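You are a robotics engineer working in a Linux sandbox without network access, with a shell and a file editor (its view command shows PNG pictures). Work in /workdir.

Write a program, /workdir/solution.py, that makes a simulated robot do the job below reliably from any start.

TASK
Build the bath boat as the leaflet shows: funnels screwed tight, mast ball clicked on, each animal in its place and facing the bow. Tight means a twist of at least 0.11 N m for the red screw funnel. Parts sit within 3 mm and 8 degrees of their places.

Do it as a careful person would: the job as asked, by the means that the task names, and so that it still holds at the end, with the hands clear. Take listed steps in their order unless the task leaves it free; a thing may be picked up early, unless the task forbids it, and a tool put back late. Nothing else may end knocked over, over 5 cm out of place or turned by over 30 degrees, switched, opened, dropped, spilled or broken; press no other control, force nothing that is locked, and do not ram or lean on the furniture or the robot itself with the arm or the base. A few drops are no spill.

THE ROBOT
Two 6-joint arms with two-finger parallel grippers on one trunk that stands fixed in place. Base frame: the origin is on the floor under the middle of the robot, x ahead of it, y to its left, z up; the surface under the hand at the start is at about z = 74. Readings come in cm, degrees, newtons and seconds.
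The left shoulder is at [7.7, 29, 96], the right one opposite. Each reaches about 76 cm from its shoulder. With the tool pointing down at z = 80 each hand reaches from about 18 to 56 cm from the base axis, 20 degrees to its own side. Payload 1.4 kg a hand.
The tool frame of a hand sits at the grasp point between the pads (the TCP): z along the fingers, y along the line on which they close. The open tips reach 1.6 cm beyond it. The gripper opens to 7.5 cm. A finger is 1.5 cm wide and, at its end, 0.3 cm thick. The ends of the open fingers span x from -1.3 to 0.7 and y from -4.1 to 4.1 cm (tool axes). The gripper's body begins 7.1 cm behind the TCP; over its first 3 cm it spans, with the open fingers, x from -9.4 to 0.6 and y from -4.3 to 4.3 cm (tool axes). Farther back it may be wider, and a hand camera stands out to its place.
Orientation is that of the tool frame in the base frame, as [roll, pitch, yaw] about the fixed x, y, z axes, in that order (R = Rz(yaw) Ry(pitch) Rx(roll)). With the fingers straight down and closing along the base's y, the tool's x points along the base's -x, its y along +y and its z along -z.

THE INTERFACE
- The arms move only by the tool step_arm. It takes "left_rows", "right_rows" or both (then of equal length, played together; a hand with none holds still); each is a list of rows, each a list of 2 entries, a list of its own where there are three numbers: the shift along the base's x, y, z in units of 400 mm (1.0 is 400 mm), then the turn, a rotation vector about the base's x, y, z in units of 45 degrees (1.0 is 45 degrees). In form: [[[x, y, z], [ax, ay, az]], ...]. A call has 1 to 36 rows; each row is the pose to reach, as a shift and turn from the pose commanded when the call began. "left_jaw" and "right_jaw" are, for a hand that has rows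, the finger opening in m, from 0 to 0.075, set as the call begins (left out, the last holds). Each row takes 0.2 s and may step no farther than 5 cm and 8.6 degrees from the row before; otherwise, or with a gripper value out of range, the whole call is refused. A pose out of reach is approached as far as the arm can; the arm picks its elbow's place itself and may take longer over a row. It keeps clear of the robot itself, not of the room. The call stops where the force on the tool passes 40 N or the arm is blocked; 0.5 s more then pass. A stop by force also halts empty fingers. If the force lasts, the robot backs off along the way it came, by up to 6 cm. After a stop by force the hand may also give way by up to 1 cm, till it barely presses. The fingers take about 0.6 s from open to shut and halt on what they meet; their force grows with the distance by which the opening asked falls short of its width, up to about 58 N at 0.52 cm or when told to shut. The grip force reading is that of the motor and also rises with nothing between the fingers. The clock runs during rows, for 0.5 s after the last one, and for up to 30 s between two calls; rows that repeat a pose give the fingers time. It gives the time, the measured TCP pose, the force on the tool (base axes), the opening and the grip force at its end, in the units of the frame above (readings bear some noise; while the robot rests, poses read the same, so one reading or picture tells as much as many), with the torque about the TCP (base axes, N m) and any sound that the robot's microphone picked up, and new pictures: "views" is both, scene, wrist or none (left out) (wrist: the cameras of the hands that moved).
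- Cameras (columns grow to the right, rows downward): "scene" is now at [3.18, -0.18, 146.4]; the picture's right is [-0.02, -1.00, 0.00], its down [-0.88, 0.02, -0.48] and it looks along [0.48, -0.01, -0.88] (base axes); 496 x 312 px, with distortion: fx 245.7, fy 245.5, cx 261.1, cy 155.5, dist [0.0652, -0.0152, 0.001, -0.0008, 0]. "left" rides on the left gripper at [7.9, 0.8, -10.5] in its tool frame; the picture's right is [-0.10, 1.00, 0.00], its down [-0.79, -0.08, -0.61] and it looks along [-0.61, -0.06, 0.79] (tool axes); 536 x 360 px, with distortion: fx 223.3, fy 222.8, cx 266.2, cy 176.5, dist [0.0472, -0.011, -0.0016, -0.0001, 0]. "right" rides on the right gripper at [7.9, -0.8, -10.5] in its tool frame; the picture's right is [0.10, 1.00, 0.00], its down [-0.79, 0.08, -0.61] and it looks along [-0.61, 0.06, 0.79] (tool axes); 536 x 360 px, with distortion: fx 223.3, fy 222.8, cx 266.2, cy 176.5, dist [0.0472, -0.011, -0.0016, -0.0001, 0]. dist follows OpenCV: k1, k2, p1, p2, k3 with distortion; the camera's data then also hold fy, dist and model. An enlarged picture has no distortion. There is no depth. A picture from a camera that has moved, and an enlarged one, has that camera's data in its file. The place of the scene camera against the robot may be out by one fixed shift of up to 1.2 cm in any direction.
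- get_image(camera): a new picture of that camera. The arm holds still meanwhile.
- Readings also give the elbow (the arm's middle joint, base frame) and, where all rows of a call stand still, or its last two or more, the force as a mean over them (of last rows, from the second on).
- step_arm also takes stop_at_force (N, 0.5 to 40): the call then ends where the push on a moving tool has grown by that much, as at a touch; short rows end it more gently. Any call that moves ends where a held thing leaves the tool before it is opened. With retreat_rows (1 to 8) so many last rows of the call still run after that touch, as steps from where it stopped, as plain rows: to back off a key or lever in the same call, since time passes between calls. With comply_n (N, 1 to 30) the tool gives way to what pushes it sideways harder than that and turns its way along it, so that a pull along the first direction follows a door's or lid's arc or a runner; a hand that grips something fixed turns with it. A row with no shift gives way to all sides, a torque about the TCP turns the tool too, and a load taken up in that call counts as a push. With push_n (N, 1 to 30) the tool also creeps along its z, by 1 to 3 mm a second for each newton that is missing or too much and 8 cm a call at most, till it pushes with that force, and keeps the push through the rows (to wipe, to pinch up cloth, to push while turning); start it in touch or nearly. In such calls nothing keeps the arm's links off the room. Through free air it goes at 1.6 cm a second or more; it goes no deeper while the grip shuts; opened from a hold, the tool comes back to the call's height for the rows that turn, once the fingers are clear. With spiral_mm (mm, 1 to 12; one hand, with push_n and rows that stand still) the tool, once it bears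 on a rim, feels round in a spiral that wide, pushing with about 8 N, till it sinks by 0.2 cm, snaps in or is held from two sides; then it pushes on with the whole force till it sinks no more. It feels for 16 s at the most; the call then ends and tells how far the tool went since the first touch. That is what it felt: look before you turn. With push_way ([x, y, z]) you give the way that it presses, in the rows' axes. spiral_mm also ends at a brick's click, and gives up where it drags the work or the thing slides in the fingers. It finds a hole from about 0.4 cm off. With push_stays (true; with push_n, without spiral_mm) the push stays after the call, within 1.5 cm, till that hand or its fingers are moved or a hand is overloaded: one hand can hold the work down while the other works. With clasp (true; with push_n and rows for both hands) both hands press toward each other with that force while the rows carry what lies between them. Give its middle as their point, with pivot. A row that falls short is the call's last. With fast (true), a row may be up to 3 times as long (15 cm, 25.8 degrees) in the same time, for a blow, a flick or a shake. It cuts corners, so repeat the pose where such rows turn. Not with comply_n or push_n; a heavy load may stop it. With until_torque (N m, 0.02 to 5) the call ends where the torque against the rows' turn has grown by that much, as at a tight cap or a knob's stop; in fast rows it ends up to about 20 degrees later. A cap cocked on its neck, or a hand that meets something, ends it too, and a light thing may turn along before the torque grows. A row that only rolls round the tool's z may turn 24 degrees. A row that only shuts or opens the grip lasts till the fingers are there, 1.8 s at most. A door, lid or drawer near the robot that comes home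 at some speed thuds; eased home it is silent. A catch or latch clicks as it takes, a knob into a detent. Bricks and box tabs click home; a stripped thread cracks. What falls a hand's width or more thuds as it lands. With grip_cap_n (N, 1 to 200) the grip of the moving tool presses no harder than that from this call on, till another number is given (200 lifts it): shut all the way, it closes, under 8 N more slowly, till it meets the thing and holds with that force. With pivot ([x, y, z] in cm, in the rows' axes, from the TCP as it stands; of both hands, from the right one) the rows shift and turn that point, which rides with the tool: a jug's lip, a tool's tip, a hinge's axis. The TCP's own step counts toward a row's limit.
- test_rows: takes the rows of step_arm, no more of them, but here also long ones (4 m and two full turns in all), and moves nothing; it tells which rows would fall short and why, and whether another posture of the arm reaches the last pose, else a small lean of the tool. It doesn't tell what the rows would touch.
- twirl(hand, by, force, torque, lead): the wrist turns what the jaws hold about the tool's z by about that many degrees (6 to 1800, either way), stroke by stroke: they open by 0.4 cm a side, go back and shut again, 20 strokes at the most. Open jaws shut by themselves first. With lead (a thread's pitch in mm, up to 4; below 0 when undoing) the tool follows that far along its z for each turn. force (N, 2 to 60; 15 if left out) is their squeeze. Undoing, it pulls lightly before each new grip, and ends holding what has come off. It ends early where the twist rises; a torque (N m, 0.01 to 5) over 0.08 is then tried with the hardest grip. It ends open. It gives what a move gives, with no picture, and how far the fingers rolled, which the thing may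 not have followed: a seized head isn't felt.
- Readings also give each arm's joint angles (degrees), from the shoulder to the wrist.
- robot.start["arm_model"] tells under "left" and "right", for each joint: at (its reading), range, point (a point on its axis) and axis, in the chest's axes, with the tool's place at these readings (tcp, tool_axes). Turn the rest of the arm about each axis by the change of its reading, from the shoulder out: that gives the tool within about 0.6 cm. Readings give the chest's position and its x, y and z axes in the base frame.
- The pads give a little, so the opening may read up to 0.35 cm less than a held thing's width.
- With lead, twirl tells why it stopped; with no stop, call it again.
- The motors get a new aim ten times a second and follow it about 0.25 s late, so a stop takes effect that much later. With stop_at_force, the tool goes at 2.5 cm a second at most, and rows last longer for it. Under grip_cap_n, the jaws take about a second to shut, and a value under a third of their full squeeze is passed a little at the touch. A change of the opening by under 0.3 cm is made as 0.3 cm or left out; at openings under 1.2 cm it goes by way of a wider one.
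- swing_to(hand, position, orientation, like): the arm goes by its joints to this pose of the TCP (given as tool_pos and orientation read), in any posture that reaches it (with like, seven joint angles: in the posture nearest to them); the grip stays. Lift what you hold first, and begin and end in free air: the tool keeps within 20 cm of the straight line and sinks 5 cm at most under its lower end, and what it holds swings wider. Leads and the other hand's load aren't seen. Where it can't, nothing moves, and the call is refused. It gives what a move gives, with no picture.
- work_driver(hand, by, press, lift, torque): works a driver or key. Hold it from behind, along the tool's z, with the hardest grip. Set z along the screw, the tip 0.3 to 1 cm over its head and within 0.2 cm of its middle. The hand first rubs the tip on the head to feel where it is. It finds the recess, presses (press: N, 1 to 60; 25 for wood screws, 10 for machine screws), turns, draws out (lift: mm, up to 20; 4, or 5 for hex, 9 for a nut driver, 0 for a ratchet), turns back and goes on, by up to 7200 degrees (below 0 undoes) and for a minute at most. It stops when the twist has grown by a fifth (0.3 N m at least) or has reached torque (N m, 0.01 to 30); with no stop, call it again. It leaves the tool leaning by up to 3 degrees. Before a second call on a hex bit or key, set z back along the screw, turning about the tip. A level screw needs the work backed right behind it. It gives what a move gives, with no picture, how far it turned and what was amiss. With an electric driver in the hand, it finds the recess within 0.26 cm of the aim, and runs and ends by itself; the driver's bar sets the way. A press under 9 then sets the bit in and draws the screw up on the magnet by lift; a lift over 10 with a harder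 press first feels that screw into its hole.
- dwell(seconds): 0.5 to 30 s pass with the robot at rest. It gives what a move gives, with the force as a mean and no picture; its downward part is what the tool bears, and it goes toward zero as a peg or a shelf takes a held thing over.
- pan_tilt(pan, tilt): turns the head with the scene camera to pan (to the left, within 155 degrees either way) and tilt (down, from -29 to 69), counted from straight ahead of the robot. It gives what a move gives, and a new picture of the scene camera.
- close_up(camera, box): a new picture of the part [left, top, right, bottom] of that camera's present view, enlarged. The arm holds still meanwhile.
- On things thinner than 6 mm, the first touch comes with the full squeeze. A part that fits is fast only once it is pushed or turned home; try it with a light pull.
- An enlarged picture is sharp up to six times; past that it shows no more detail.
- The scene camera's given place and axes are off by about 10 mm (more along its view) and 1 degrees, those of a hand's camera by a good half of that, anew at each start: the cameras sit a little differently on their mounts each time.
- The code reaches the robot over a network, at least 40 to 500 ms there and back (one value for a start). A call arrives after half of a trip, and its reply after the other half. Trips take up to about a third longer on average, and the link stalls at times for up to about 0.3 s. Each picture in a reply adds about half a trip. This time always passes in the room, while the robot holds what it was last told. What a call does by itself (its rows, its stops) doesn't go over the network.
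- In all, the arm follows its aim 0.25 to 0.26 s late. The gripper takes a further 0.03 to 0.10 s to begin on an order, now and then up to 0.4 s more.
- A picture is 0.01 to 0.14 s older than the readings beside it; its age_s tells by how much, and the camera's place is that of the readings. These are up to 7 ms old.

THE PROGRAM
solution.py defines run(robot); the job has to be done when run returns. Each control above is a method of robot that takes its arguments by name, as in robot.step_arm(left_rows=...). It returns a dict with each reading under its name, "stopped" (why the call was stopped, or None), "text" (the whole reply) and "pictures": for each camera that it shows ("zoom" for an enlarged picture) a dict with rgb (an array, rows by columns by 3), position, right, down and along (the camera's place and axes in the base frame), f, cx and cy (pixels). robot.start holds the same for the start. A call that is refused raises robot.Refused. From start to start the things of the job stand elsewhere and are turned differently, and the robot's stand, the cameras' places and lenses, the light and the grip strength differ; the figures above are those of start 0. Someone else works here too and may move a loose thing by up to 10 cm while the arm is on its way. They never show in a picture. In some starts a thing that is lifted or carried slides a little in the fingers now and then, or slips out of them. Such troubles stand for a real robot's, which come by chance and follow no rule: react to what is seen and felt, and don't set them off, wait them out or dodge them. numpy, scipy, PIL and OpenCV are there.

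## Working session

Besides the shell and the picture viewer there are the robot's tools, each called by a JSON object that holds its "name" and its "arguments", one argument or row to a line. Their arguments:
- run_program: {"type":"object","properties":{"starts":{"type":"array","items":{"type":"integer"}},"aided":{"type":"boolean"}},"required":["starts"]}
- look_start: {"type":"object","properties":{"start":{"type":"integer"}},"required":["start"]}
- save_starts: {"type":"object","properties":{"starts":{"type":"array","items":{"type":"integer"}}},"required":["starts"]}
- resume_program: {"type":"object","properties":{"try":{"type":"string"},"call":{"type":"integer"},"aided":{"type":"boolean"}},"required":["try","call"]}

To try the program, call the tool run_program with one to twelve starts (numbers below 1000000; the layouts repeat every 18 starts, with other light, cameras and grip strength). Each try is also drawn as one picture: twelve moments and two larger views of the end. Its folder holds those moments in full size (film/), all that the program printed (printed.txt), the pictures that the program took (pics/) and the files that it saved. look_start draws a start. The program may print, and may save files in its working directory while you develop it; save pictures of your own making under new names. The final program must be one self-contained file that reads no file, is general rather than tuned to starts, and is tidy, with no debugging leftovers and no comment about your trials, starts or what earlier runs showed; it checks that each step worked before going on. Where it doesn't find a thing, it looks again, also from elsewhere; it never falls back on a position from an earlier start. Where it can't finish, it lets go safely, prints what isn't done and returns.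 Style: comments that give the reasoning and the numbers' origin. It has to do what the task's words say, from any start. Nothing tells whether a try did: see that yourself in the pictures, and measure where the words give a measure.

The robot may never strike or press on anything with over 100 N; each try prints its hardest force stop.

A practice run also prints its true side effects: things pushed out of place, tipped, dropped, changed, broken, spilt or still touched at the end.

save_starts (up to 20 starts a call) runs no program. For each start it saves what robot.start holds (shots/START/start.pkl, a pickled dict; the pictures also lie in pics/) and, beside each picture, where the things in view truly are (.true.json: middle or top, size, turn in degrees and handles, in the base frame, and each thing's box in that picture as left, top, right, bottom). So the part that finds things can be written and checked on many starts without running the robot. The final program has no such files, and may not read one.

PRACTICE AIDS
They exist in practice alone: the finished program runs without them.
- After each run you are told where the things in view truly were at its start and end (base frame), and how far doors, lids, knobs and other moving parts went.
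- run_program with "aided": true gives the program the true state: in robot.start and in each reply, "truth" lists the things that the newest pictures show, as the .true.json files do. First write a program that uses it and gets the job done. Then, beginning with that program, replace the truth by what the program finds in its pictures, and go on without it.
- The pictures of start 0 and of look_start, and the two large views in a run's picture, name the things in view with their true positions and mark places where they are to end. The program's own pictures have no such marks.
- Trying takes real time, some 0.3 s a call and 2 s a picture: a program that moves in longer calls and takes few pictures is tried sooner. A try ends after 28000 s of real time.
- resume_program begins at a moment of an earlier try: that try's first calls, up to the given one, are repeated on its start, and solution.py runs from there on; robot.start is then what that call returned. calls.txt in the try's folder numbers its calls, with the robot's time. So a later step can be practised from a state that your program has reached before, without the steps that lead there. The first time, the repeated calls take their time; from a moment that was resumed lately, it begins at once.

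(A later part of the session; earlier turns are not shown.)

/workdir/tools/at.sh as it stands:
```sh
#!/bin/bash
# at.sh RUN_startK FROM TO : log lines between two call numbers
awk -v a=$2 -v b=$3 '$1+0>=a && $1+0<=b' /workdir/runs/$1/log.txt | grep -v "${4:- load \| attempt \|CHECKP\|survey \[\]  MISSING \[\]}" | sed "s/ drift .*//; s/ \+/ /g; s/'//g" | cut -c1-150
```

```bash
cd /workdir && for k in 258 259 260 265 267; do echo "== $k"; grep -n "ballast" runs/045_start$k/log.txt | grep -v " load \| attempt \|share\|survey\|CHECKP\|come down\|locate" | sed "s/^[0-9]*://; s/ drift .*//; s/ \+/ /g; s/'//g" | cut -c1-125 | head -42; done
```

```text
== 258
 238 323 ===== 3 ballast
 243 331 refind ballast 0.98 [-0.12 0.05 -0. ] [-0. -0. -0.2] 0.00
 247 339 grip ballast left 2.71 tilt 0.00 miss [ 0.04 -0. -0.01] width 5.00 4.97 [-13. 52. 65. 64. 1. -39.]
 259 357 measure ballast [-0.23 -0. 1.04] 1.48 0.22 [0.98, 0.78]
 264 360 measure ballast [-0.1 -0.03 1.64] 0.75 -0.42 [0.93, 0.79]
 265 363 try ballast 0 [0.2 0.15 0.85] 0.39 -0.12 entry 0.80 aside [0. 0.] [0. 0.]
 269 363 measure ballast [0.18 0.15 0.88] 0.98 0.12 [0.98, 0.72]
 270 366 try ballast 1 [ 0.21 -0.03 0.83] 0.33 -0.28 entry 0.80 aside [-0.05 -0.05] [-0. 0.]
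 274 366 measure ballast [ 0.19 -0.01 0.85] 0.56 -0.27 [0.94, 0.77]
 275 368 try ballast 2 [ 0.28 -0.12 0.86] 0.56 -0.06 entry 0.80 aside [-0.11 -0.04] [ 0. -0.]
 279 368 measure ballast [ 0.33 -0.16 0.84] 0.71 -0.05 [0.93, 0.75]
 280 371 try ballast 3 [0.27 0.17 0.84] 0.44 -0.06 entry 0.80 aside [-0.21 0.01] [0.02 0.02]
 284 371 measure ballast [0.25 0.16 0.86] 0.29 -0.00 [0.95, 0.74]
 285 374 try ballast 4 [ 0.02 -0.16 0.85] 0.70 0.10 entry 0.80 aside [-0.28 -0.04] [-0.04 -0.01]
 289 374 measure ballast [ 0.02 -0.19 0.82] 1.05 -0.01 [0.94, 0.71]
 290 377 try ballast 5 [0.02 0.08 0.82] 0.42 0.19 entry 0.80 aside [-0.3 0.02] [ 0.04 -0.03]
 294 377 measure ballast [0.02 0.12 0.84] 0.29 0.30 [0.94, 0.72]
 295 380 try ballast 6 [-0.18 -0.31 0.84] 0.79 -0.01 entry 0.80 aside [-0.29 -0.03] [-0.02 0.06]
 299 380 measure ballast [-0.16 -0.33 0.83] 0.95 -0.19 [0.94, 0.72]
 300 383 try ballast 7 [0.09 0.12 0.8 ] 0.34 -0.19 entry 0.80 aside [-0.24 0.07] [-0.03 -0.06]
 304 383 measure ballast [0.12 0.15 0.84] 0.59 -0.08 [0.94, 0.79]
 305 386 try ballast 8 [0.19 0.03 0.86] 0.53 -0.18 entry 0.80 aside [-0.29 0.01] [0.07 0.03]
 309 386 measure ballast [0.17 0.04 0.82] 0.63 -0.21 [0.94, 0.77]
 310 389 try ballast 9 [-0.2 -0.07 0.88] 0.32 -0.02 entry 0.80 aside [-0.32 0.01] [-0.07 0.03]
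 314 389 measure ballast [-0.24 -0.07 0.84] 0.59 0.11 [0.94, 0.76]
 315 391 try ballast 10 [-0.23 -0.18 0.82] 0.71 0.21 entry 0.80 aside [-0.27 0.04] [ 0.04 -0.08]
 319 391 measure ballast [-0.23 -0.18 0.82] 0.82 0.14 [0.95, 0.74]
 320 394 try ballast 11 [0.11 0.38 0.8 ] 0.36 -0.05 entry 0.80 aside [-0.19 0.07] [0.03 0.09]
 324 394 measure ballast [0.14 0.37 0.84] 0.66 -0.10 [0.93, 0.78]
 324 394 TROUBLE the ballast doesnt find its place
 326 404 stopover ballast [35.8 24. 74. ] y120.0 l0.0 13.01 3.44
 342 430 confirm ballast [0.08 0.18 0. ] 0.00 0.03 0.98
 347 446 refind ballast 0.88 [ 0.11 0.06 -0. ] [-0. -0. 0.1] 0.00
 351 453 grip ballast left 3.40 tilt 0.00 miss [-0.06 0.1 -0.01] width 2.20 2.17 [-17. 33. 102. 47. 1. 44.]
 363 472 measure ballast [-0.18 -0.22 1.16] 3.21 -0.66 [0.90, 0.72]
 368 475 measure ballast [-0.1 0.15 1.45] 0.36 -0.03 [0.69, 0.73]
 373 478 measure ballast [-0.06 -0.02 1.55] 0.14 -0.04 [0.72, 0.76]
 374 481 try ballast 0 [0.15 0.14 0.85] 0.38 -0.26 entry 0.80 aside [0. 0.] [0. 0.]
 378 481 measure ballast [0.12 0.12 0.86] 0.43 -0.10 [0.69, 0.74]
 379 484 try ballast 1 [-0.02 -0.3 0.85] 0.86 -0.29 entry 0.80 aside [-0.04 -0.04] [-0. 0.]
 383 484 measure ballast [-0.01 -0.34 0.84] 1.48 -0.71 [0.81, 0.73]
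 384 487 try ballast 2 [-0.16 -0.13 0.12] 0.63 -0.19 entry 0.80 aside [-0.04 0.06] [ 0. -0.]
== 259
 221 349 ===== 3 ballast
 226 356 refind ballast 0.88 [ 0.3 0.01 -0. ] [ 0. -0. -0.1] 0.00
 230 365 grip ballast left 2.86 tilt 0.00 miss [-0.07 0.04 -0.11] width 5.00 4.96 [ -9. 33. 103. 48. -1. 80.]
 243 391 measure ballast [-0.13 0.14 1.56] 0.66 -0.45 [0.93, 0.81]
 248 396 measure ballast [0.01 0.19 1.53] 0.48 0.51 [0.94, 0.82]
 253 400 measure ballast [-0.16 -0.13 1.34] 0.73 -0.45 [0.93, 0.78]
 258 405 measure ballast [-0.08 -0.07 1.61] 0.24 -0.11 [0.92, 0.83]
 259 410 try ballast 0 [0.18 0.06 0.89] 0.52 -0.10 entry 0.80 aside [0. 0.] [0. 0.]
 263 410 measure ballast [0.16 0.07 0.86] 0.32 0.02 [0.96, 0.80]
 264 415 try ballast 1 [-0.03 -0.19 0.82] 0.64 -0.11 entry 0.80 aside [-0.05 -0.02] [-0. 0.]
 268 415 measure ballast [-0.04 -0.23 0.83] 1.35 -0.59 [0.92, 0.75]
 269 420 try ballast 2 [0.13 0.22 0.89] 0.76 -0.16 entry 0.80 aside [-0.03 0.05] [ 0. -0.]
 273 420 measure ballast [0.16 0.29 0.89] 0.61 -0.15 [0.93, 0.80]
 274 424 try ballast 3 [-0.03 -0.28 0.86] 1.02 -0.09 entry 0.80 aside [-0.08 -0.04] [0.02 0.02]
 278 424 measure ballast [-0.02 -0.36 0.86] 1.22 -0.16 [0.91, 0.78]
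 279 429 try ballast 4 [-0.1 -0.33 0.9 ] 1.00 -0.06 entry 0.80 aside [-0.07 0.06] [-0.04 -0.01]
 283 429 measure ballast [-0.13 -0.35 0.87] 1.24 -0.02 [0.93, 0.76]
 284 434 try ballast 5 [0.11 0.21 0.83] 0.44 -0.18 entry 0.80 aside [-0.04 0.16] [ 0.04 -0.03]
 288 434 measure ballast [0.14 0.26 0.88] 0.56 -0.16 [0.96, 0.77]
 289 439 try ballast 6 [0.02 0.08 0.94] 0.45 -0.07 entry 0.80 aside [-0.07 0.07] [-0.02 0.06]
 293 439 measure ballast [-0.02 0.04 0.92] 0.44 0.07 [0.94, 0.79]
 294 443 try ballast 7 [-0.06 -0.23 0.87] 0.83 -0.25 entry 0.80 aside [-0.07 0.08] [-0.03 -0.06]
 298 443 measure ballast [-0.08 -0.22 0.87] 0.91 -0.54 [0.92, 0.78]
 299 448 try ballast 8 [0.2 0.26 0.86] 0.66 -0.01 entry 0.80 aside [-0.06 0.13] [0.07 0.03]
 303 448 measure ballast [0.24 0.31 0.87] 1.04 0.03 [0.92, 0.81]
 304 453 try ballast 9 [-0.12 -0.23 0.87] 0.88 -0.31 entry 0.80 aside [-0.11 0.04] [-0.07 0.03]
 308 453 measure ballast [-0.13 -0.31 0.86] 1.10 -0.22 [0.91, 0.74]
 309 458 try ballast 10 [0.03 0.01 0.39] 0.33 -0.08 entry 0.80 aside [-0.09 0.14] [ 0.04 -0.08]
 313 458 measure ballast [ 0.01 -0. 0.33] 0.07 -0.03 [0.96, 0.69]
 313 458 down ballast [ 0.01 -0. 0.33] 0.07 -0.03
 319 464 confirm ballast [0.05 0.02 0.01] 0.41 0.69 0.96
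== 260
 218 340 ===== 3 ballast
 223 348 refind ballast 0.96 [ 0.04 0.36 -0. ] [ 0. 0. -0.] 0.00
 227 357 grip ballast left 2.45 tilt 12.00 miss [-0.12 -0.02 0.1 ] width 2.20 2.18 [ 0. 56. 61. 60. -11. 112.]
 235 369 measure ballast [0.17 0.11 1.21] 0.20 0.37 [0.81, 0.93]
 238 372 measure ballast [ 0.04 -0.04 1.42] 0.38 -0.17 [0.78, 0.94]
 239 376 try ballast 0 [ 0.2 -0.07 0.75] 0.14 -0.13 entry 0.80 aside [0. 0.] [0. 0.]
 241 376 measure ballast [ 0.17 -0.09 0.78] 0.09 -0.28 [0.80, 0.94]
 242 379 try ballast 1 [ 0.14 -0.11 0.78] 0.31 -0.05 entry 0.80 aside [-0.05 0.03] [-0. 0.]
 244 379 measure ballast [ 0.11 -0.04 0.77] 0.35 0.37 [0.90, 0.92]
 245 383 try ballast 2 [-0.17 -0.08 0.1 ] 0.28 0.24 entry 0.80 aside [-0.08 0.04] [ 0. -0.]
 247 383 measure ballast [-0.11 0.02 0.07] 0.34 0.80 [0.74, 0.85]
 247 383 down ballast [-0.11 0.02 0.07] 0.34 0.80
 251 387 confirm ballast [-0.5 0.05 0.4 ] 3.36 0.69 0.82
 251 387 TROUBLE the ballast isnt seated
 259 404 refind ballast 0.89 [ 0.15 -0.05 0.07] [-1.5 -0.1 -1. ] 3.01
 263 414 grip ballast left 2.42 tilt 9.00 miss [-0.11 0.17 -0.02] width 2.20 2.18 [-53. 60. 49. 79. -5. 38.]
 275 431 measure ballast [ 0.13 -0.04 1.12] 0.88 -0.11 [0.96, 0.87]
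 280 435 measure ballast [-0.08 -0.04 1.41] 0.56 -0.15 [0.96, 0.88]
 281 440 try ballast 0 [0.17 0.1 0.76] 0.37 -0.07 entry 0.80 aside [0. 0.] [0. 0.]
 285 440 measure ballast [0.19 0.09 0.78] 0.89 -0.14 [0.94, 0.87]
 286 444 try ballast 1 [0.2 0.17 0.88] 0.89 0.21 entry 0.80 aside [-0.06 -0.03] [-0. 0.]
 290 444 measure ballast [0.24 0.32 0.85] 0.99 0.70 [0.94, 0.87]
 291 448 try ballast 2 [-0.05 -0.08 0.23] 0.20 0.02 entry 0.80 aside [-0.13 -0.12] [ 0. -0.]
 295 448 measure ballast [-0.28 -0.04 0.17] 0.07 0.16 [0.88, 0.78]
 295 448 down ballast [-0.28 -0.04 0.17] 0.07 0.16
 301 454 confirm ballast [-0.15 -0.06 0.06] 0.34 0.04 0.99
== 265
 217 277 ===== 3 ballast
 222 286 refind ballast 0.99 [-0.04 -0.14 -0. ] [ 0. -0. -0.5] 0.00
 226 293 grip ballast left 2.79 tilt 0.00 miss [0.11 0.09 0.17] width 5.00 4.96 [ 1. 31. 106. 42. -1. -64.]
 238 313 measure ballast [-0.14 -0.14 1.34] 0.11 -0.68 [0.89, 0.81]
 243 316 measure ballast [ 0.05 -0.11 1.57] 0.37 0.24 [0.91, 0.83]
 244 319 try ballast 0 [ 0.21 -0.01 0.84] 0.72 -0.16 entry 0.80 aside [0. 0.] [0. 0.]
 248 319 measure ballast [ 0.18 -0.06 0.87] 1.39 -0.53 [0.93, 0.77]
 249 322 try ballast 1 [-0.2 -0.25 0.89] 0.88 -0.42 entry 0.80 aside [-0.05 0.02] [-0. 0.]
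 253 322 measure ballast [-0.23 -0.25 0.88] 1.14 -0.49 [0.93, 0.74]
 254 325 try ballast 2 [0.08 0.23 0.92] 0.68 0.19 entry 0.80 aside [0.02 0.09] [ 0. -0.]
 258 325 measure ballast [0.08 0.24 0.86] 1.00 0.19 [0.94, 0.73]
 259 328 try ballast 3 [0.1 0.28 0.86] 0.58 0.19 entry 0.80 aside [-0.01 0.02] [0.02 0.02]
 263 328 measure ballast [0.08 0.31 0.87] 0.77 0.10 [0.93, 0.72]
 264 331 try ballast 4 [-0.11 -0.01 0.78] 0.41 0.01 entry 0.80 aside [-0.03 -0.07] [-0.04 -0.01]
 268 331 measure ballast [-0.1 -0. 0.82] 0.68 0.20 [0.97, 0.82]
 269 334 try ballast 5 [-0.04 -0.15 0.87] 0.42 0.29 entry 0.80 aside [-0.01 -0.07] [ 0.04 -0.03]
 273 334 measure ballast [-0.05 -0.13 0.87] 0.51 0.46 [0.93, 0.81]
 274 337 try ballast 6 [0.09 0.16 0.91] 0.51 0.14 entry 0.80 aside [ 0.02 -0.04] [-0.02 0.06]
 278 337 measure ballast [0.14 0.22 0.91] 0.89 0.08 [0.95, 0.77]
 279 340 try ballast 7 [-0.09 -0.19 0.89] 0.76 0.11 entry 0.80 aside [-0.02 -0.09] [-0.03 -0.06]
 283 340 measure ballast [-0.13 -0.22 0.91] 0.65 0.89 [0.90, 0.80]
 284 343 try ballast 8 [ 0.18 -0.04 0.88] 0.42 -0.30 entry 0.80 aside [ 0. -0.04] [0.07 0.03]
 288 343 measure ballast [ 0.21 -0.04 0.86] 1.70 -0.93 [0.94, 0.75]
 289 346 try ballast 9 [-0.06 0.06 0.86] 0.65 -0.14 entry 0.80 aside [-0.04 -0.02] [-0.07 0.03]
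 293 346 measure ballast [-0.04 0.09 0.89] 0.57 -0.14 [0.95, 0.76]
 294 349 try ballast 10 [-0.04 -0.06 0.36] 0.12 0.06 entry 0.80 aside [-0.05 -0.04] [ 0.04 -0.08]
 298 349 measure ballast [-0.06 -0.05 0.28] 0.50 0.11 [0.90, 0.76]
 298 349 down ballast [-0.06 -0.05 0.28] 0.50 0.11
 304 353 confirm ballast [-0.06 -0.01 0.02] 0.57 0.04 0.96
== 267
 213 281 ===== 3 ballast
 219 288 refind ballast 0.90 [-0.01 0.17 0. ] [-0. 0. 0.] 0.00
 223 296 grip ballast left 2.25 tilt 12.00 miss [ 0.11 -0.07 -0.06] width 2.20 2.18 [ 12. 60. 52. 70. -12. 71.]
 231 308 measure ballast [ 0.04 -0.08 1.11] 0.38 0.19 [0.83, 0.88]
 234 311 measure ballast [-0.04 0.05 1.2 ] 0.68 -0.11 [0.84, 0.90]
 235 313 try ballast 0 [-0.23 -0.13 0.78] 0.61 0.08 entry 0.80 aside [0. 0.] [0. 0.]
 237 313 measure ballast [-0.29 -0.13 0.84] 0.66 -0.08 [0.78, 0.86]
 238 316 try ballast 1 [0.3 0.1 0.77] 0.78 0.09 entry 0.80 aside [0.09 0.04] [-0. 0.]
 240 316 measure ballast [0.36 0.1 0.78] 0.83 0.22 [0.83, 0.86]
 241 319 try ballast 2 [-0.21 -0.03 0.79] 0.47 -0.09 entry 0.80 aside [-0.01 0.01] [ 0. -0.]
 243 319 measure ballast [-0.14 -0.19 0.86] 0.84 -0.35 [0.85, 0.88]
 244 321 try ballast 3 [ 0.07 -0. 0.89] 0.61 0.16 entry 0.80 aside [0.03 0.07] [0.02 0.02]
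 246 321 measure ballast [-0.04 0.18 0.82] 1.44 0.60 [0.85, 0.84]
 247 324 try ballast 4 [ 0.15 -0.02 0.8 ] 0.46 -0.21 entry 0.80 aside [0.05 0.02] [-0.04 -0.01]
 249 324 measure ballast [ 0.08 -0.02 0.78] 0.37 -0.16 [0.85, 0.87]
 250 327 try ballast 5 [ 0.08 -0.19 0.74] 0.35 0.01 entry 0.80 aside [0.01 0.02] [ 0.04 -0.03]
 252 327 measure ballast [ 0.13 -0.01 0.77] 0.34 0.60 [0.83, 0.83]
 253 330 try ballast 6 [0.09 0.11 0.82] 0.64 -0.05 entry 0.80 aside [-0.01 0.02] [-0.02 0.06]
 255 330 measure ballast [0.12 0.18 0.84] 0.62 0.20 [0.82, 0.83]
 256 332 try ballast 7 [-0.04 -0.13 0.43] 0.24 0.27 entry 0.80 aside [-0.05 -0.02] [-0.03 -0.06]
 258 332 measure ballast [-0.21 0.06 0.41] 0.48 0.62 [0.73, 0.75]
 258 332 down ballast [-0.21 0.06 0.41] 0.48 0.62
 262 336 confirm ballast [-0.51 0.05 0.37] 3.85 0.40 0.86
 262 336 TROUBLE the ballast isnt seated
 270 351 refind ballast 0.82 [0.16 0.01 0.16] [ 0.1 -1.2 0.2] 5.00
 274 359 grip ballast left 3.01 tilt 7.42 miss [ 0.03 -0.03 0.1 ] width 2.20 2.18 [-51. 59. 51. 72. -6. 36.]
 286 374 measure ballast [ 0.15 -0.09 1.37] 1.15 0.14 [0.88, 0.77]
 291 378 measure ballast [0.03 0.01 1.5 ] 0.33 0.07 [0.86, 0.73]
 292 381 try ballast 0 [-0.1 -0.01 0.04] 0.14 0.15 entry 0.80 aside [0. 0.] [0. 0.]
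 296 381 measure ballast [0.07 0.01 0.08] 0.45 -0.02 [0.73, 0.73]
 296 381 down ballast [0.07 0.01 0.08] 0.45 -0.02
 302 385 confirm ballast [ 0. -0.04 -0. ] 0.43 0.10 0.92
```

View /workdir/pics/a.png

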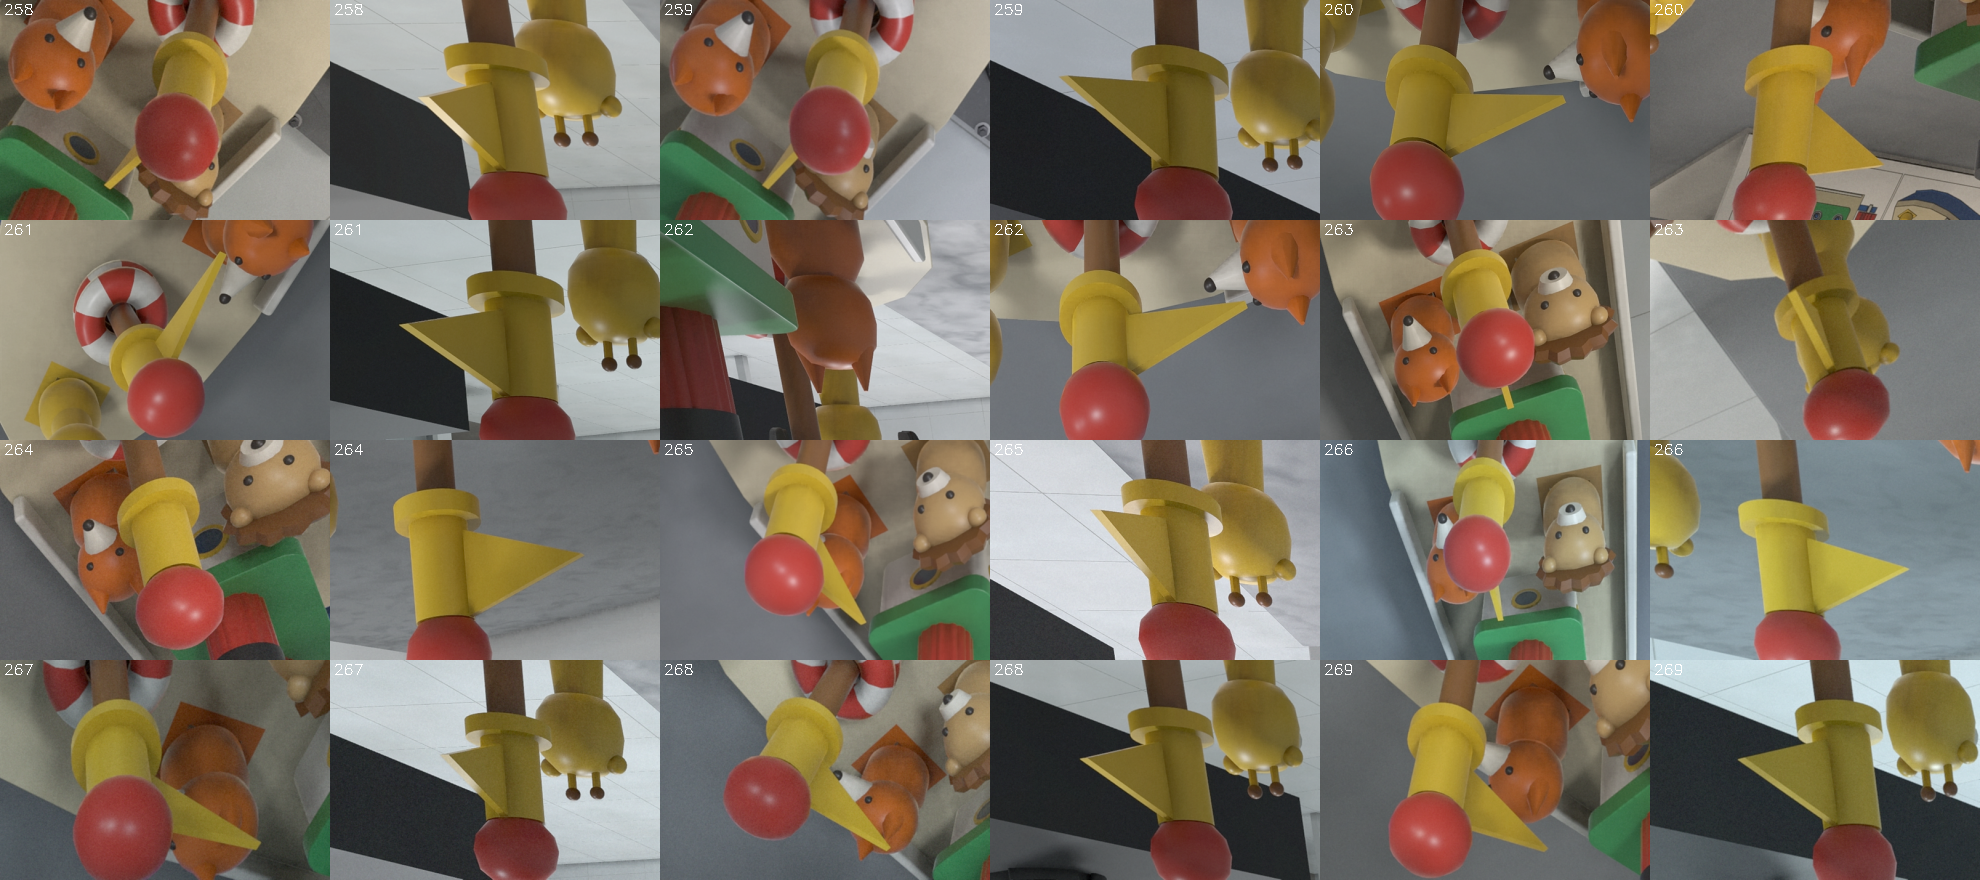

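```bash
cd /workdir && cat src/45_arm.py
```

```text
# --------------------------------------------------------------------------
# One arm: where its hand truly is, and how to move it against its friction
# --------------------------------------------------------------------------

class Trouble(Exception):
    """A move didn't go as planned; the step it belongs to looks again and starts over."""


class Failure(Exception):
    """A step can't be done, and trying again won't help."""


class Stopped(Trouble):
    """The robot ended a call early."""


SETBACKS = (Trouble, ValueError)   # a fit that is left without data raises ValueError


class Arm:
    # A sliding joint trails its command by this much (measured in slow back-and-forth moves).
    BAND = np.radians([0.3, 0.58, 0.4, 0.48, 0.53, 0.45])
    # Ways to back up with shoulder, elbow and wrist so that each turns far enough to slide.
    BACKINGS = np.radians(list(itertools.product(np.arange(-3, -0.9, 0.1), np.arange(-3, -0.5, 0.15),
                                                 np.arange(0.8, 5, 0.15))))
    # Sag and friction make a stroke miss by no more than this (cm, rad); beyond it the hand has met something.
    MOST_BIAS = np.array([0.4, 0.4, 0.7, 0.02, 0.02, 0.02])
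    # The joints' stiffness in N m per rad, from how far they give under a push.
    STIFFNESS = np.array([80.0, 80, 80, 10, 10, 10])
    USUAL_GRAVITY = np.array([0, 8, 5.5, 0.2, 0, 0])
    # What calibration finds: six joint offsets, the sag of shoulder and elbow per N m, and the
    # shift (cm) and tilt of the arm's foot. Their usual values, and how far they may be off.
    USUAL_ERRORS = np.radians([0] * 6 + [0.05, 0.05] + [0] * 5)
    ERROR_SPREAD = np.concatenate([np.radians([0.5, 0.5, 0.5, 3, 3, 3, 0.03, 0.04]), (1.2, 0.5, 0.4), (0.01, 0.01)])

    def __init__(self, robot, side):
        start = robot.start
        self.robot, self.side, self.sign = robot, side, 1 if side == 'left' else -1
        self.linkage = Linkage(start['arm_model'][side], np.array(start['chest position']))
        self.errors = self.USUAL_ERRORS.copy()
        self.drift = np.zeros(6)      # what the last look added to the hand's pose, good nearby
        self.drift_at = np.zeros(3)
        self.bias = np.zeros(6)       # added to commands: shift in base axes, turn in tool axes
        self.free_bias = np.zeros(6)  # the same without a load
        self.hand = Frame(np.eye(4), shape=hand_shape())
        self.fingers = [Frame(np.eye(4), self.hand, shape=finger_shape(s)) for s in (1, -1)]
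        self.forearm = Frame(np.eye(4), shape=Shape().prism(circle(4.5, n=8), -3, 28, 'any'))
        self.trail = collections.deque(maxlen=80)   # the latest commands
        self.cornered = False         # the robot has held the arm back from itself
        self.shunned = []             # postures in which the present step has gone wrong
        self.fumbles = 0              # how often the held part has failed to find its place
        self.held = self.load_doubt = self.load_support = self.load_width = self.load_picture = self.taken_at = None
        self.take_readings(start)
        self.aim, self.target = self.linkage.forward(self.q), self.q.copy()
        self.nominal_mount = inverse(self.aim) @ camera_pose(start['pictures'][side])
        self.camera = Frame(self.nominal_mount, self.hand)

    # ---- the hand's true pose ----

    def error_terms(self, q):
        """How the offsets and the sag tell on the six joints."""
        load = self.linkage.gravity(q) - self.USUAL_GRAVITY
        return np.column_stack([np.eye(6), np.diag(load)[:, 1:3]])

    def footing(self):
        base = self.linkage.base
        return pose(base + self.errors[8:11], rotation((*self.errors[11:], 0))) @ pose(-base)

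    def modelled(self, q):
        return self.footing() @ self.linkage.forward(q + self.error_terms(q) @ self.errors[:8])

    def jacobian(self, q, point=None):
        """The linkage's, for the true arm and a true point."""
        return self.linkage.jacobian(q + self.errors[:6], point if point is None else point - self.errors[8:11])

    def error_jacobian(self, q, point):
        """How each calibrated error moves a point that rides with the hand."""
        tilts = np.vstack([np.cross(np.eye(3)[:2], point - self.linkage.base).T, np.eye(3)[:, :2]])
        return np.column_stack([self.jacobian(q, point) @ self.error_terms(q), np.eye(6)[:, :3], tilts])

    def posture(self, T):
        """Joint readings at which the hand truly is at T."""
        near = length(T[:3, 3] - self.drift_at) < 14
        q = self.linkage.backward(inverse(self.footing()) @ (nudged(T, -self.drift) if near else T))
        return q - self.error_terms(q) @ self.errors[:8]

    def postures(self, poses):
        """The same for many poses, without the small terms."""
        return self.linkage.backward(inverse(self.footing()) @ poses) - self.errors[:6]

    def take_readings(self, reply):
        roll, pitch, yaw = reply[self.side + '_orientation']
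        self.q = self.linkage.backward(
            pose(reply[self.side + '_tool_pos'], about('z', yaw) @ about('y', pitch) @ about('x', roll)))
        self.opening = reply[self.side + '_grip_width']
        self.twist = reply[self.side + '_wrist_torque'][2]
        self.update_frames()

    def update_frames(self):
        T = self.modelled(self.q)
        if length(T[:3, 3] - self.drift_at) > 14:
            self.drift = np.zeros(6)
        self.hand.local = nudged(T, self.drift)
        for finger, side in zip(self.fingers, (1, -1)):
            finger.local = pose((0, side * self.opening / 2, 0))
        elbow = self.linkage.joints(self.q)[1]
        self.forearm.local = pose(elbow, turns(2, self.q[0]) @ turns(1, self.q[1] + self.q[2]))

    def keep_drift(self):
        """Remember where a fit has put the hand."""
        drift = difference(self.hand.local, self.modelled(self.q))
        if length(drift - self.drift) > 1e-6:
            self.drift, self.drift_at = drift, self.hand.local[:3, 3].copy()

    # ---- motion ----

    def send(self, commands, **options):
        """Play joint commands, one a row."""
        poses = [self.aim]
        self.trail.extend(commands)
        for T in self.linkage.forward(np.array(commands)):
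            q = self.linkage.backward(pose(T[:3, 3] + self.bias[:3], T[:3, :3] @ rotation(self.bias[3:])))
            T = self.linkage.forward(np.clip(q, Linkage.LOW - 0.05, Linkage.HIGH + 0.05))
            last, d = poses[-1], difference(T, poses[-1])
            n = int(max(length(d[:3]) / 4.8, math.degrees(length(d[3:])) / 8.3)) + 1   # a row's limits
            poses += [between(last, T, (k + 1) / n) for k in range(n)]
        poses = poses[1:]
        while poses:
            moves = [difference(T, self.aim) for T in poses[:36]]
            moves = list(itertools.takewhile(lambda d: length(d[3:]) < 2.8, moves))
            rows = [[list(d[:3] / 40), list(np.degrees(d[3:]) / 45)] for d in moves]
            try:
                reply = self.robot.step_arm(**{self.side + '_rows': rows}, **options)
            except self.robot.Refused as refusal:
                self.settle()
                raise Trouble(f'a move was refused ({refusal})')
            self.aim, poses = poses[len(rows) - 1], poses[len(rows):]
            self.take_readings(reply)
            self.cornered = any('out of reach' in key for key in reply)
            if reply['stopped'] or self.cornered:
                self.aim = self.linkage.forward(self.q)   # after a stop, the robot's own aim is about there
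                self.settle()
                raise Stopped(f"the {self.side} arm stopped short ({reply['stopped'] or 'out of reach'})")
        return reply

    def back_off(self):
        """3 cm back along the last rows. At the edge of what the robot allows, any other way may fall short too."""
        way = np.array(self.trail)
        gaps = np.linalg.norm(self.linkage.forward(way)[:, :3, 3] - self.aim[:3, 3], axis=1)
        clear = np.flatnonzero(gaps[:gaps.argmin()] > 3)
        self.shunned.append(way[-1])
        if len(clear):
            self.follow([way[clear[-1]]] * 2)

    def bearing(self, force):
        """What the joints' commands need on top for the TCP to bear straight down with that
        force (N). Simply aiming below the work would also push it sideways."""
        return -force / 100 * self.jacobian(self.q)[2] / self.STIFFNESS

    def follow(self, postures, force=0.0, **options):
        """Go through postures, each joint led by its friction band while it has to move."""
        postures = np.array(postures)
        steps = np.diff(np.vstack([self.target, postures]), axis=0)
        moving = np.abs(steps).sum(0) > math.radians(0.2)
        reply = self.send(postures + np.sign(steps) * moving * self.BAND + self.bearing(force), **options)
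        self.target = postures[-1]
        return reply

    def travel(self, corners, pace=3.0, **options):
        """Go by the joints through these postures, easing in and out, at pace cm a row at most."""
        corners = np.array([self.target] + list(corners))
        places = self.linkage.forward(corners)[:, :3, 3]
        spans = np.maximum(np.linalg.norm(np.diff(places, axis=0), axis=1) / pace,
                           np.degrees(np.abs(np.diff(corners, axis=0))).max(1) / (2 * pace)) + 1e-6
        marks = np.concatenate([[0], np.cumsum(spans)])
        t = np.arange(1, int(marks[-1]) + 5)
        speed = np.minimum(1, np.minimum(t, t[::-1]) / 4)
        at = np.cumsum(speed) / speed.sum() * marks[-1]
        self.follow(np.column_stack([np.interp(at, marks, column) for column in corners.T]), **options)

    def slide(self, T, pace=0.6, **options):
        """A straight line to the true pose T, at pace cm a row."""
        A, B = self.linkage.forward(self.target), self.linkage.forward(self.posture(T))
        d = difference(B, A)
        n = int(max(length(d[:3]), math.degrees(length(d[3:])) / 4) / pace) + 2
        self.follow([self.linkage.backward(between(A, B, (k + 1) / n)) for k in range(n)], **options)

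    def stroke(self, T, rise=1.2, free=True, tip=None):
        """Arrive exactly. From rest the joints break loose by half a degree at a time, but a
        short brisk stroke in which every joint slides ends within about 0.4 mm each time. So
        the hand backs up by rise and comes down again, while azimuth and wrist move against
        each other so that the tip keeps to its line. In free air the miss is learnt."""
        q = self.posture(T)
        J = turns(2, -q[0]) @ self.jacobian(q, tip)[:3]   # outward, sideways and upward
        out, _, up = J[:, 1:4] @ self.BACKINGS.T
        back = np.radians([0.45, 0, 0, 0, 0, 1])
        back[1:4] = self.BACKINGS[np.argmin((out / 0.05) ** 2 + ((up - rise) / 0.15) ** 2
                                            + (self.BACKINGS.sum(1) / 0.03) ** 2)]
        back[4] = np.clip(-(J[1] @ back) / J[1, 4], -0.03, 0.03)
        lead = np.sign(back) * self.BAND
        top = q + back
        self.send([(self.target + top) / 2 + lead, top + lead, top + lead]
                  + [q + back * share - lead for share in (0.8, 0.6, 0.4, 0.2, 0)])
        self.target = q
        miss = difference(self.linkage.forward(q), self.linkage.forward(self.q))
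        trace('stroke', self, miss, np.degrees(self.q - q).round(1), np.degrees(back).round(1))
        if free:
            gain = np.where(np.abs(miss) > [0.15] * 3 + [0.01] * 3, 0.9, 0.5)
            miss *= gain
            self.bias = np.clip(self.bias + np.concatenate([miss[:3], miss[3:] @ self.hand.T[:3, :3]]),
                                -self.MOST_BIAS, self.MOST_BIAS)

    def bear(self, forces):
        """Bears down where the hand stands, with one force a row."""
        return self.send([self.target + self.bearing(force) for force in forces])

    def settle(self):
        """Take the place where the arm stands as its target, so that it no longer presses."""
        self.target = self.q.copy()

    def set_jaws(self, opening, rows=4, **options):
        """Open or shut (cm) without moving; the joints' commands go to the middle of their bands."""
        options[self.side + '_jaw'] = float(np.clip(opening, 0, 7.5)) / 100
        return self.send([self.target] * rows, **options)
```

View /workdir/pics/b.png

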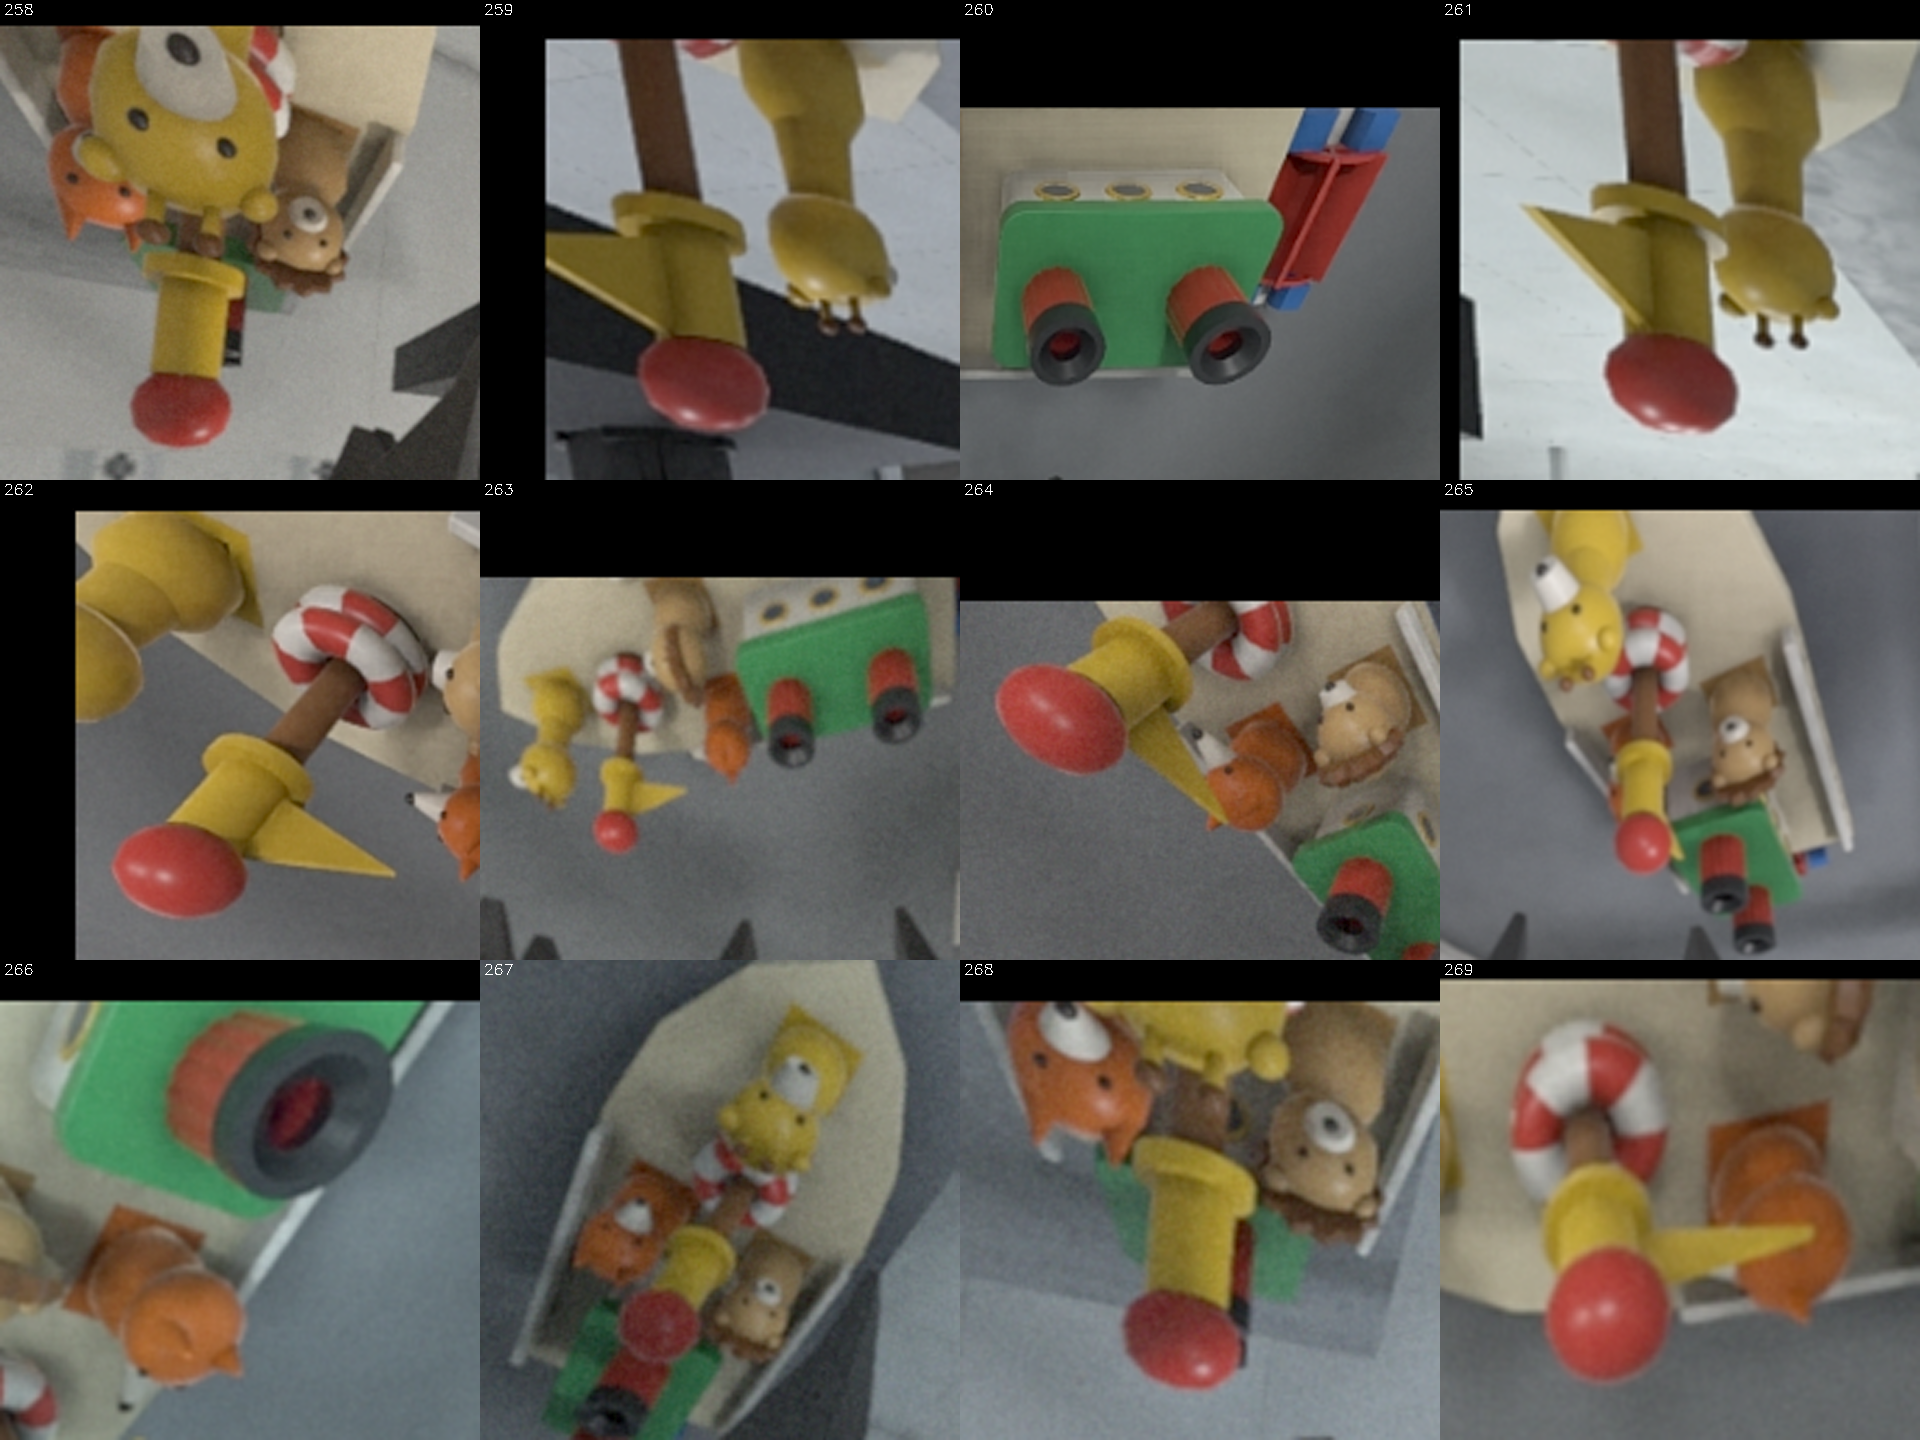

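```bash
cd /workdir && for a in "045_start261 620 680" "045_start267 1140 1215" "045_start259 1275 1320"; do echo "== $a"; tools/at.sh $a | grep -v "come down\|see boat\|share" | cut -c1-140 | head -48; done
```

```text
== 045_start261 620 680
 621 1010 refind funnel 0.90 [ 0.22 -0.36 0. ] [ 0. 0. -0.] 0.00
 625 1018 grip funnel left 3.32 tilt 54.00 miss [ 0.25 -0.03 -0.06] width 2.40 2.27 [-23. 74. 37. 14. 6. -1.]
 628 1021 stopover funnel [47.63 42. 74. ] y0.0 l0.0 inf 2.58
 631 1033 observer right -5.00 [ 46. 62. 43. 16. -15. -10.]
 645 1051 confirm funnel [1.77 0.39 0. ] 0.00 0.00 0.22
 645 1051 TROUBLE the funnel isnt where it was put
 649 1062 survey [] MISSING [funnel]
 650 1062 survey [(funnel, array([47.9, 41.9]))] funnel 0.58 MISSING []
 656 1070 refind funnel 0.76 [0.5 0.02 0. ] [ 0. -0. -0.] 0.01
 660 1078 grip funnel left 0.86 tilt 10.01 miss [0.01 0.03 0.11] width 2.40 2.25 [16. 48. 70. 51. 0. -4.]
 666 1089 observer right -3.12 [-21. -25. 121. 56. -45. -52.]
 672 1097 unmoved False
 672 1097 measure funnel [-0.11 -0.01 2.04] 0.15 0.00 [0.96, 0.61, 0.88]
 677 1100 unmoved False
 677 1100 measure funnel [ 0.11 -0.11 2.16] 0.35 0.00 [0.94, 0.64, 0.90]
== 045_start267 1140 1215
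1142 1786 unmoved True
1142 1786 measure giraffe body [-0.06 0.01 0.52] 0.30 -0.04 [0.79, 0.68, 0.65]
1143 1788 down giraffe body [-0.04 -0.02 0.03] 0.51 -0.04
1149 1793 locate giraffe body [ 9.67 -0.02 0.42] y0.4 l0.4 0.84 hull 0.58 [36.2 0.66 74. ] y-91.6 l0.0
1149 1793 confirm giraffe body [-0.03 -0.02 0.02] 0.37 0.43 0.84
1150 1799 ===== 15 lion body
1156 1809 refind lion body 0.78 [ 0.35 -0.21 -0. ] [-0. -0. 1.9] 0.01
1160 1817 grip lion body right 1.49 tilt 30.01 miss [-0.01 -0.01 0.03] width 2.80 2.64 [ 10. 17. 128. 26. 28. 69.]
1163 1819 stopover lion body [49.85 0. 74. ] y45.0 l0.0 inf 5.07
1165 1829 observer left -5.59 [-9. 55. 49. 41. 50. 51.]
1179 1845 confirm lion body [ 0.07 -0.19 0. ] 0.01 -0.57 0.75
1185 1865 refind lion body 0.01 [-5.35 -1.53 1.4 -0.4 1.53 -0.32] 90.01
1185 1865 TROUBLE the lion body isnt where it was
1188 1870 survey [] MISSING [lion body]
1188 1870 survey [] MISSING [lion body]
1189 1870 lost lion body [50.03 -0.09 74. ] y44.4 l0.0 [array([45.73, -2.36, 74. ])]
1192 1878 inspect lion body [45.73 -2.36 74. ] 0.81 [44.4 -1.38 74. ] y-46.9 l0.0
1198 1901 refind lion body 0.60 [-0.3 -0.09 -0. ] [-0. 0. 1.1] 0.00
1202 1907 refind lion body 0.54 [0.09 0.03 0. ] [0. 0. 0.5] 0.00
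1206 1916 grip lion body right 17.04 tilt 50.00 miss [ 0.06 0.19 -0.03] width 2.80 2.64 [ 22. 69. 38. 84. -50. -102.]
1209 1918 stopover lion body [37.35 27. 74. ] y45.0 l0.0 inf 5.34
1212 1932 observer left -5.80 [32. 30. 99. 39. 58. 80.]
== 045_start259 1275 1320
1278 2402 unmoved True
1278 2402 measure fox body [ 0.06 -0. 0.55] 0.18 0.06 [0.65, 0.68, 0.47]
1279 2406 down fox body [-0.08 -0.04 -0.02] 0.25 0.02
1285 2410 locate fox body [0.09 2.79 0.37] y0.6 l0.6 0.62 hull 0.61 [33.85 -2.42 74. ] y-95.7 l0.0
1285 2410 locate fox body [0.08 2.8 0.38] y0.8 l0.7 0.61 hull 0.59 [33.84 -2.41 74. ] y-95.7 l0.0
1285 2410 locate fox body [0.03 2.83 1.16] y1.7 l0.3 0.26 hull 0.59 [33.85 -2.4 74. ] y-95.8 l0.0
1285 2410 confirm fox body [-0.01 -0.01 -0.03] 0.57 0.57 0.62
1286 2418 ===== 17 giraffe head
1290 2429 refind giraffe head 0.68 [ 0.04 -0.14 -0. ] [-0. -0. -1.7] 0.00
1294 2439 grip giraffe head right 3.32 tilt 50.00 miss [ 0.05 -0. -0.04] width 2.80 2.70 [-13. 72. 38. 31. -35. -39.]
1297 2441 TROUBLE the giraffe head isnt in the fingers
1304 2455 survey [] MISSING [giraffe head]
1305 2455 survey [(giraffe head, array([ 68. , -35.6]))] MISSING []
1310 2469 refind giraffe head 0.73 [ 0.01 -0.14 0. ] [-0. -0. -1.6] 0.01
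1314 2478 grip giraffe head right 2.55 tilt 45.00 miss [-0.09 -0.03 -0.09] width 2.80 2.66 [-11. 71. 38. 33. -26. -32.]
1317 2481 stopover giraffe head [ 42.05 -33. 74. ] y30.0 l0.0 inf 1.81
1319 2492 observer left -4.84 [-41. 56. 40. 54. 45. 45.]
```

```bash
cd /workdir && grep -h "unmoved" runs/045_start*/log.txt | awk '{print $NF}' | sort | uniq -c; grep -l " tow " runs/045_start*/log.txt; grep -h "tighten" runs/045_start*/log.txt | wc -l; for k in $(seq 258 269); do echo -n "$k: "; grep " tighten " runs/045_start$k/log.txt | awk '{printf "%s:%s ", $4,$5}' | tr -d "'" | cut -c1-260; echo; done
```

```text
    522 False
    290 True
runs/045_start262/log.txt
runs/045_start265/log.txt
163
258: -3:0.16 -6:0.15 -9:0.10 -12:0.03 -15:0.15 -18:0.17 -21:0.22 -24:0.24 -27:0.27 -30:0.33 -33:0.39 -3:0.15 -6:0.19 -9:0.27 -12:0.21 -15:0.12 -18:0.10 -21:0.06 -24:0.25 -27:0.36 -30:0.43 

259: -3:0.17 -6:0.15 -9:0.25 -12:0.33 -15:0.31 -3:0.19 -6:0.31 -9:0.31 

260: -3:0.18 -6:0.23 -9:0.23 -12:0.31 -15:0.29 -3:0.22 -6:0.43 -9:0.41 

261: -3:0.21 -6:0.27 -9:0.19 -12:0.12 -15:0.11 -18:0.17 -21:0.26 -24:0.16 -27:0.36 -30:0.40 -3:0.10 -6:0.14 -9:0.18 -12:0.24 -15:0.35 -18:0.36 

262: -3:0.02 -6:0.14 -9:0.20 -12:0.17 -15:0.30 -18:0.32 -3:0.07 -6:0.19 -9:0.26 -12:0.28 -15:0.43 -18:0.45 

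263: -3:0.15 -6:0.27 -9:0.26 -12:0.44 -15:0.39 -3:0.22 -6:0.26 -9:0.48 -12:0.36 

264: -3:0.20 -6:0.08 -9:0.23 -12:0.23 -15:0.17 -18:0.13 -21:0.12 -24:0.05 -27:0.07 -30:0.21 -33:0.23 -36:0.30 -39:0.39 -3:0.23 -6:0.27 -9:0.34 -12:0.37 

265: -3:0.07 -6:0.15 -9:0.15 -12:0.18 -15:0.21 -18:0.32 -21:0.33 -3:0.10 -6:0.19 -9:0.37 -12:0.35 

266: -3:0.30 -6:0.27 -9:0.40 -12:0.37 -3:0.05 -6:0.10 -9:0.17 -12:0.21 -15:0.31 -18:0.38 

267: -3:0.02 -6:0.00 -9:0.10 -12:0.18 -15:0.15 -18:0.23 -21:0.25 -24:0.37 -27:0.41 -3:0.17 -6:0.22 -9:0.22 -12:0.24 -15:0.13 -18:-0.09 -21:0.08 -24:0.01 -27:0.15 -30:0.38 -33:0.31 

268: -3:0.15 -6:0.15 -9:0.25 -12:0.23 -15:0.33 -18:0.41 -3:0.13 -6:0.21 -9:0.25 -12:0.43 -15:0.35 

269: -3:0.18 -6:0.25 -9:0.19 -12:0.23 -15:0.19 -18:0.22 -21:0.14 -24:0.11 -27:-0.02 -30:0.24 -33:0.27 -36:0.35 -39:0.33 -3:0.09 -6:0.13 -9:0.21 -12:0.17 -15:0.20 -18:0.33 -21:0.51 
```

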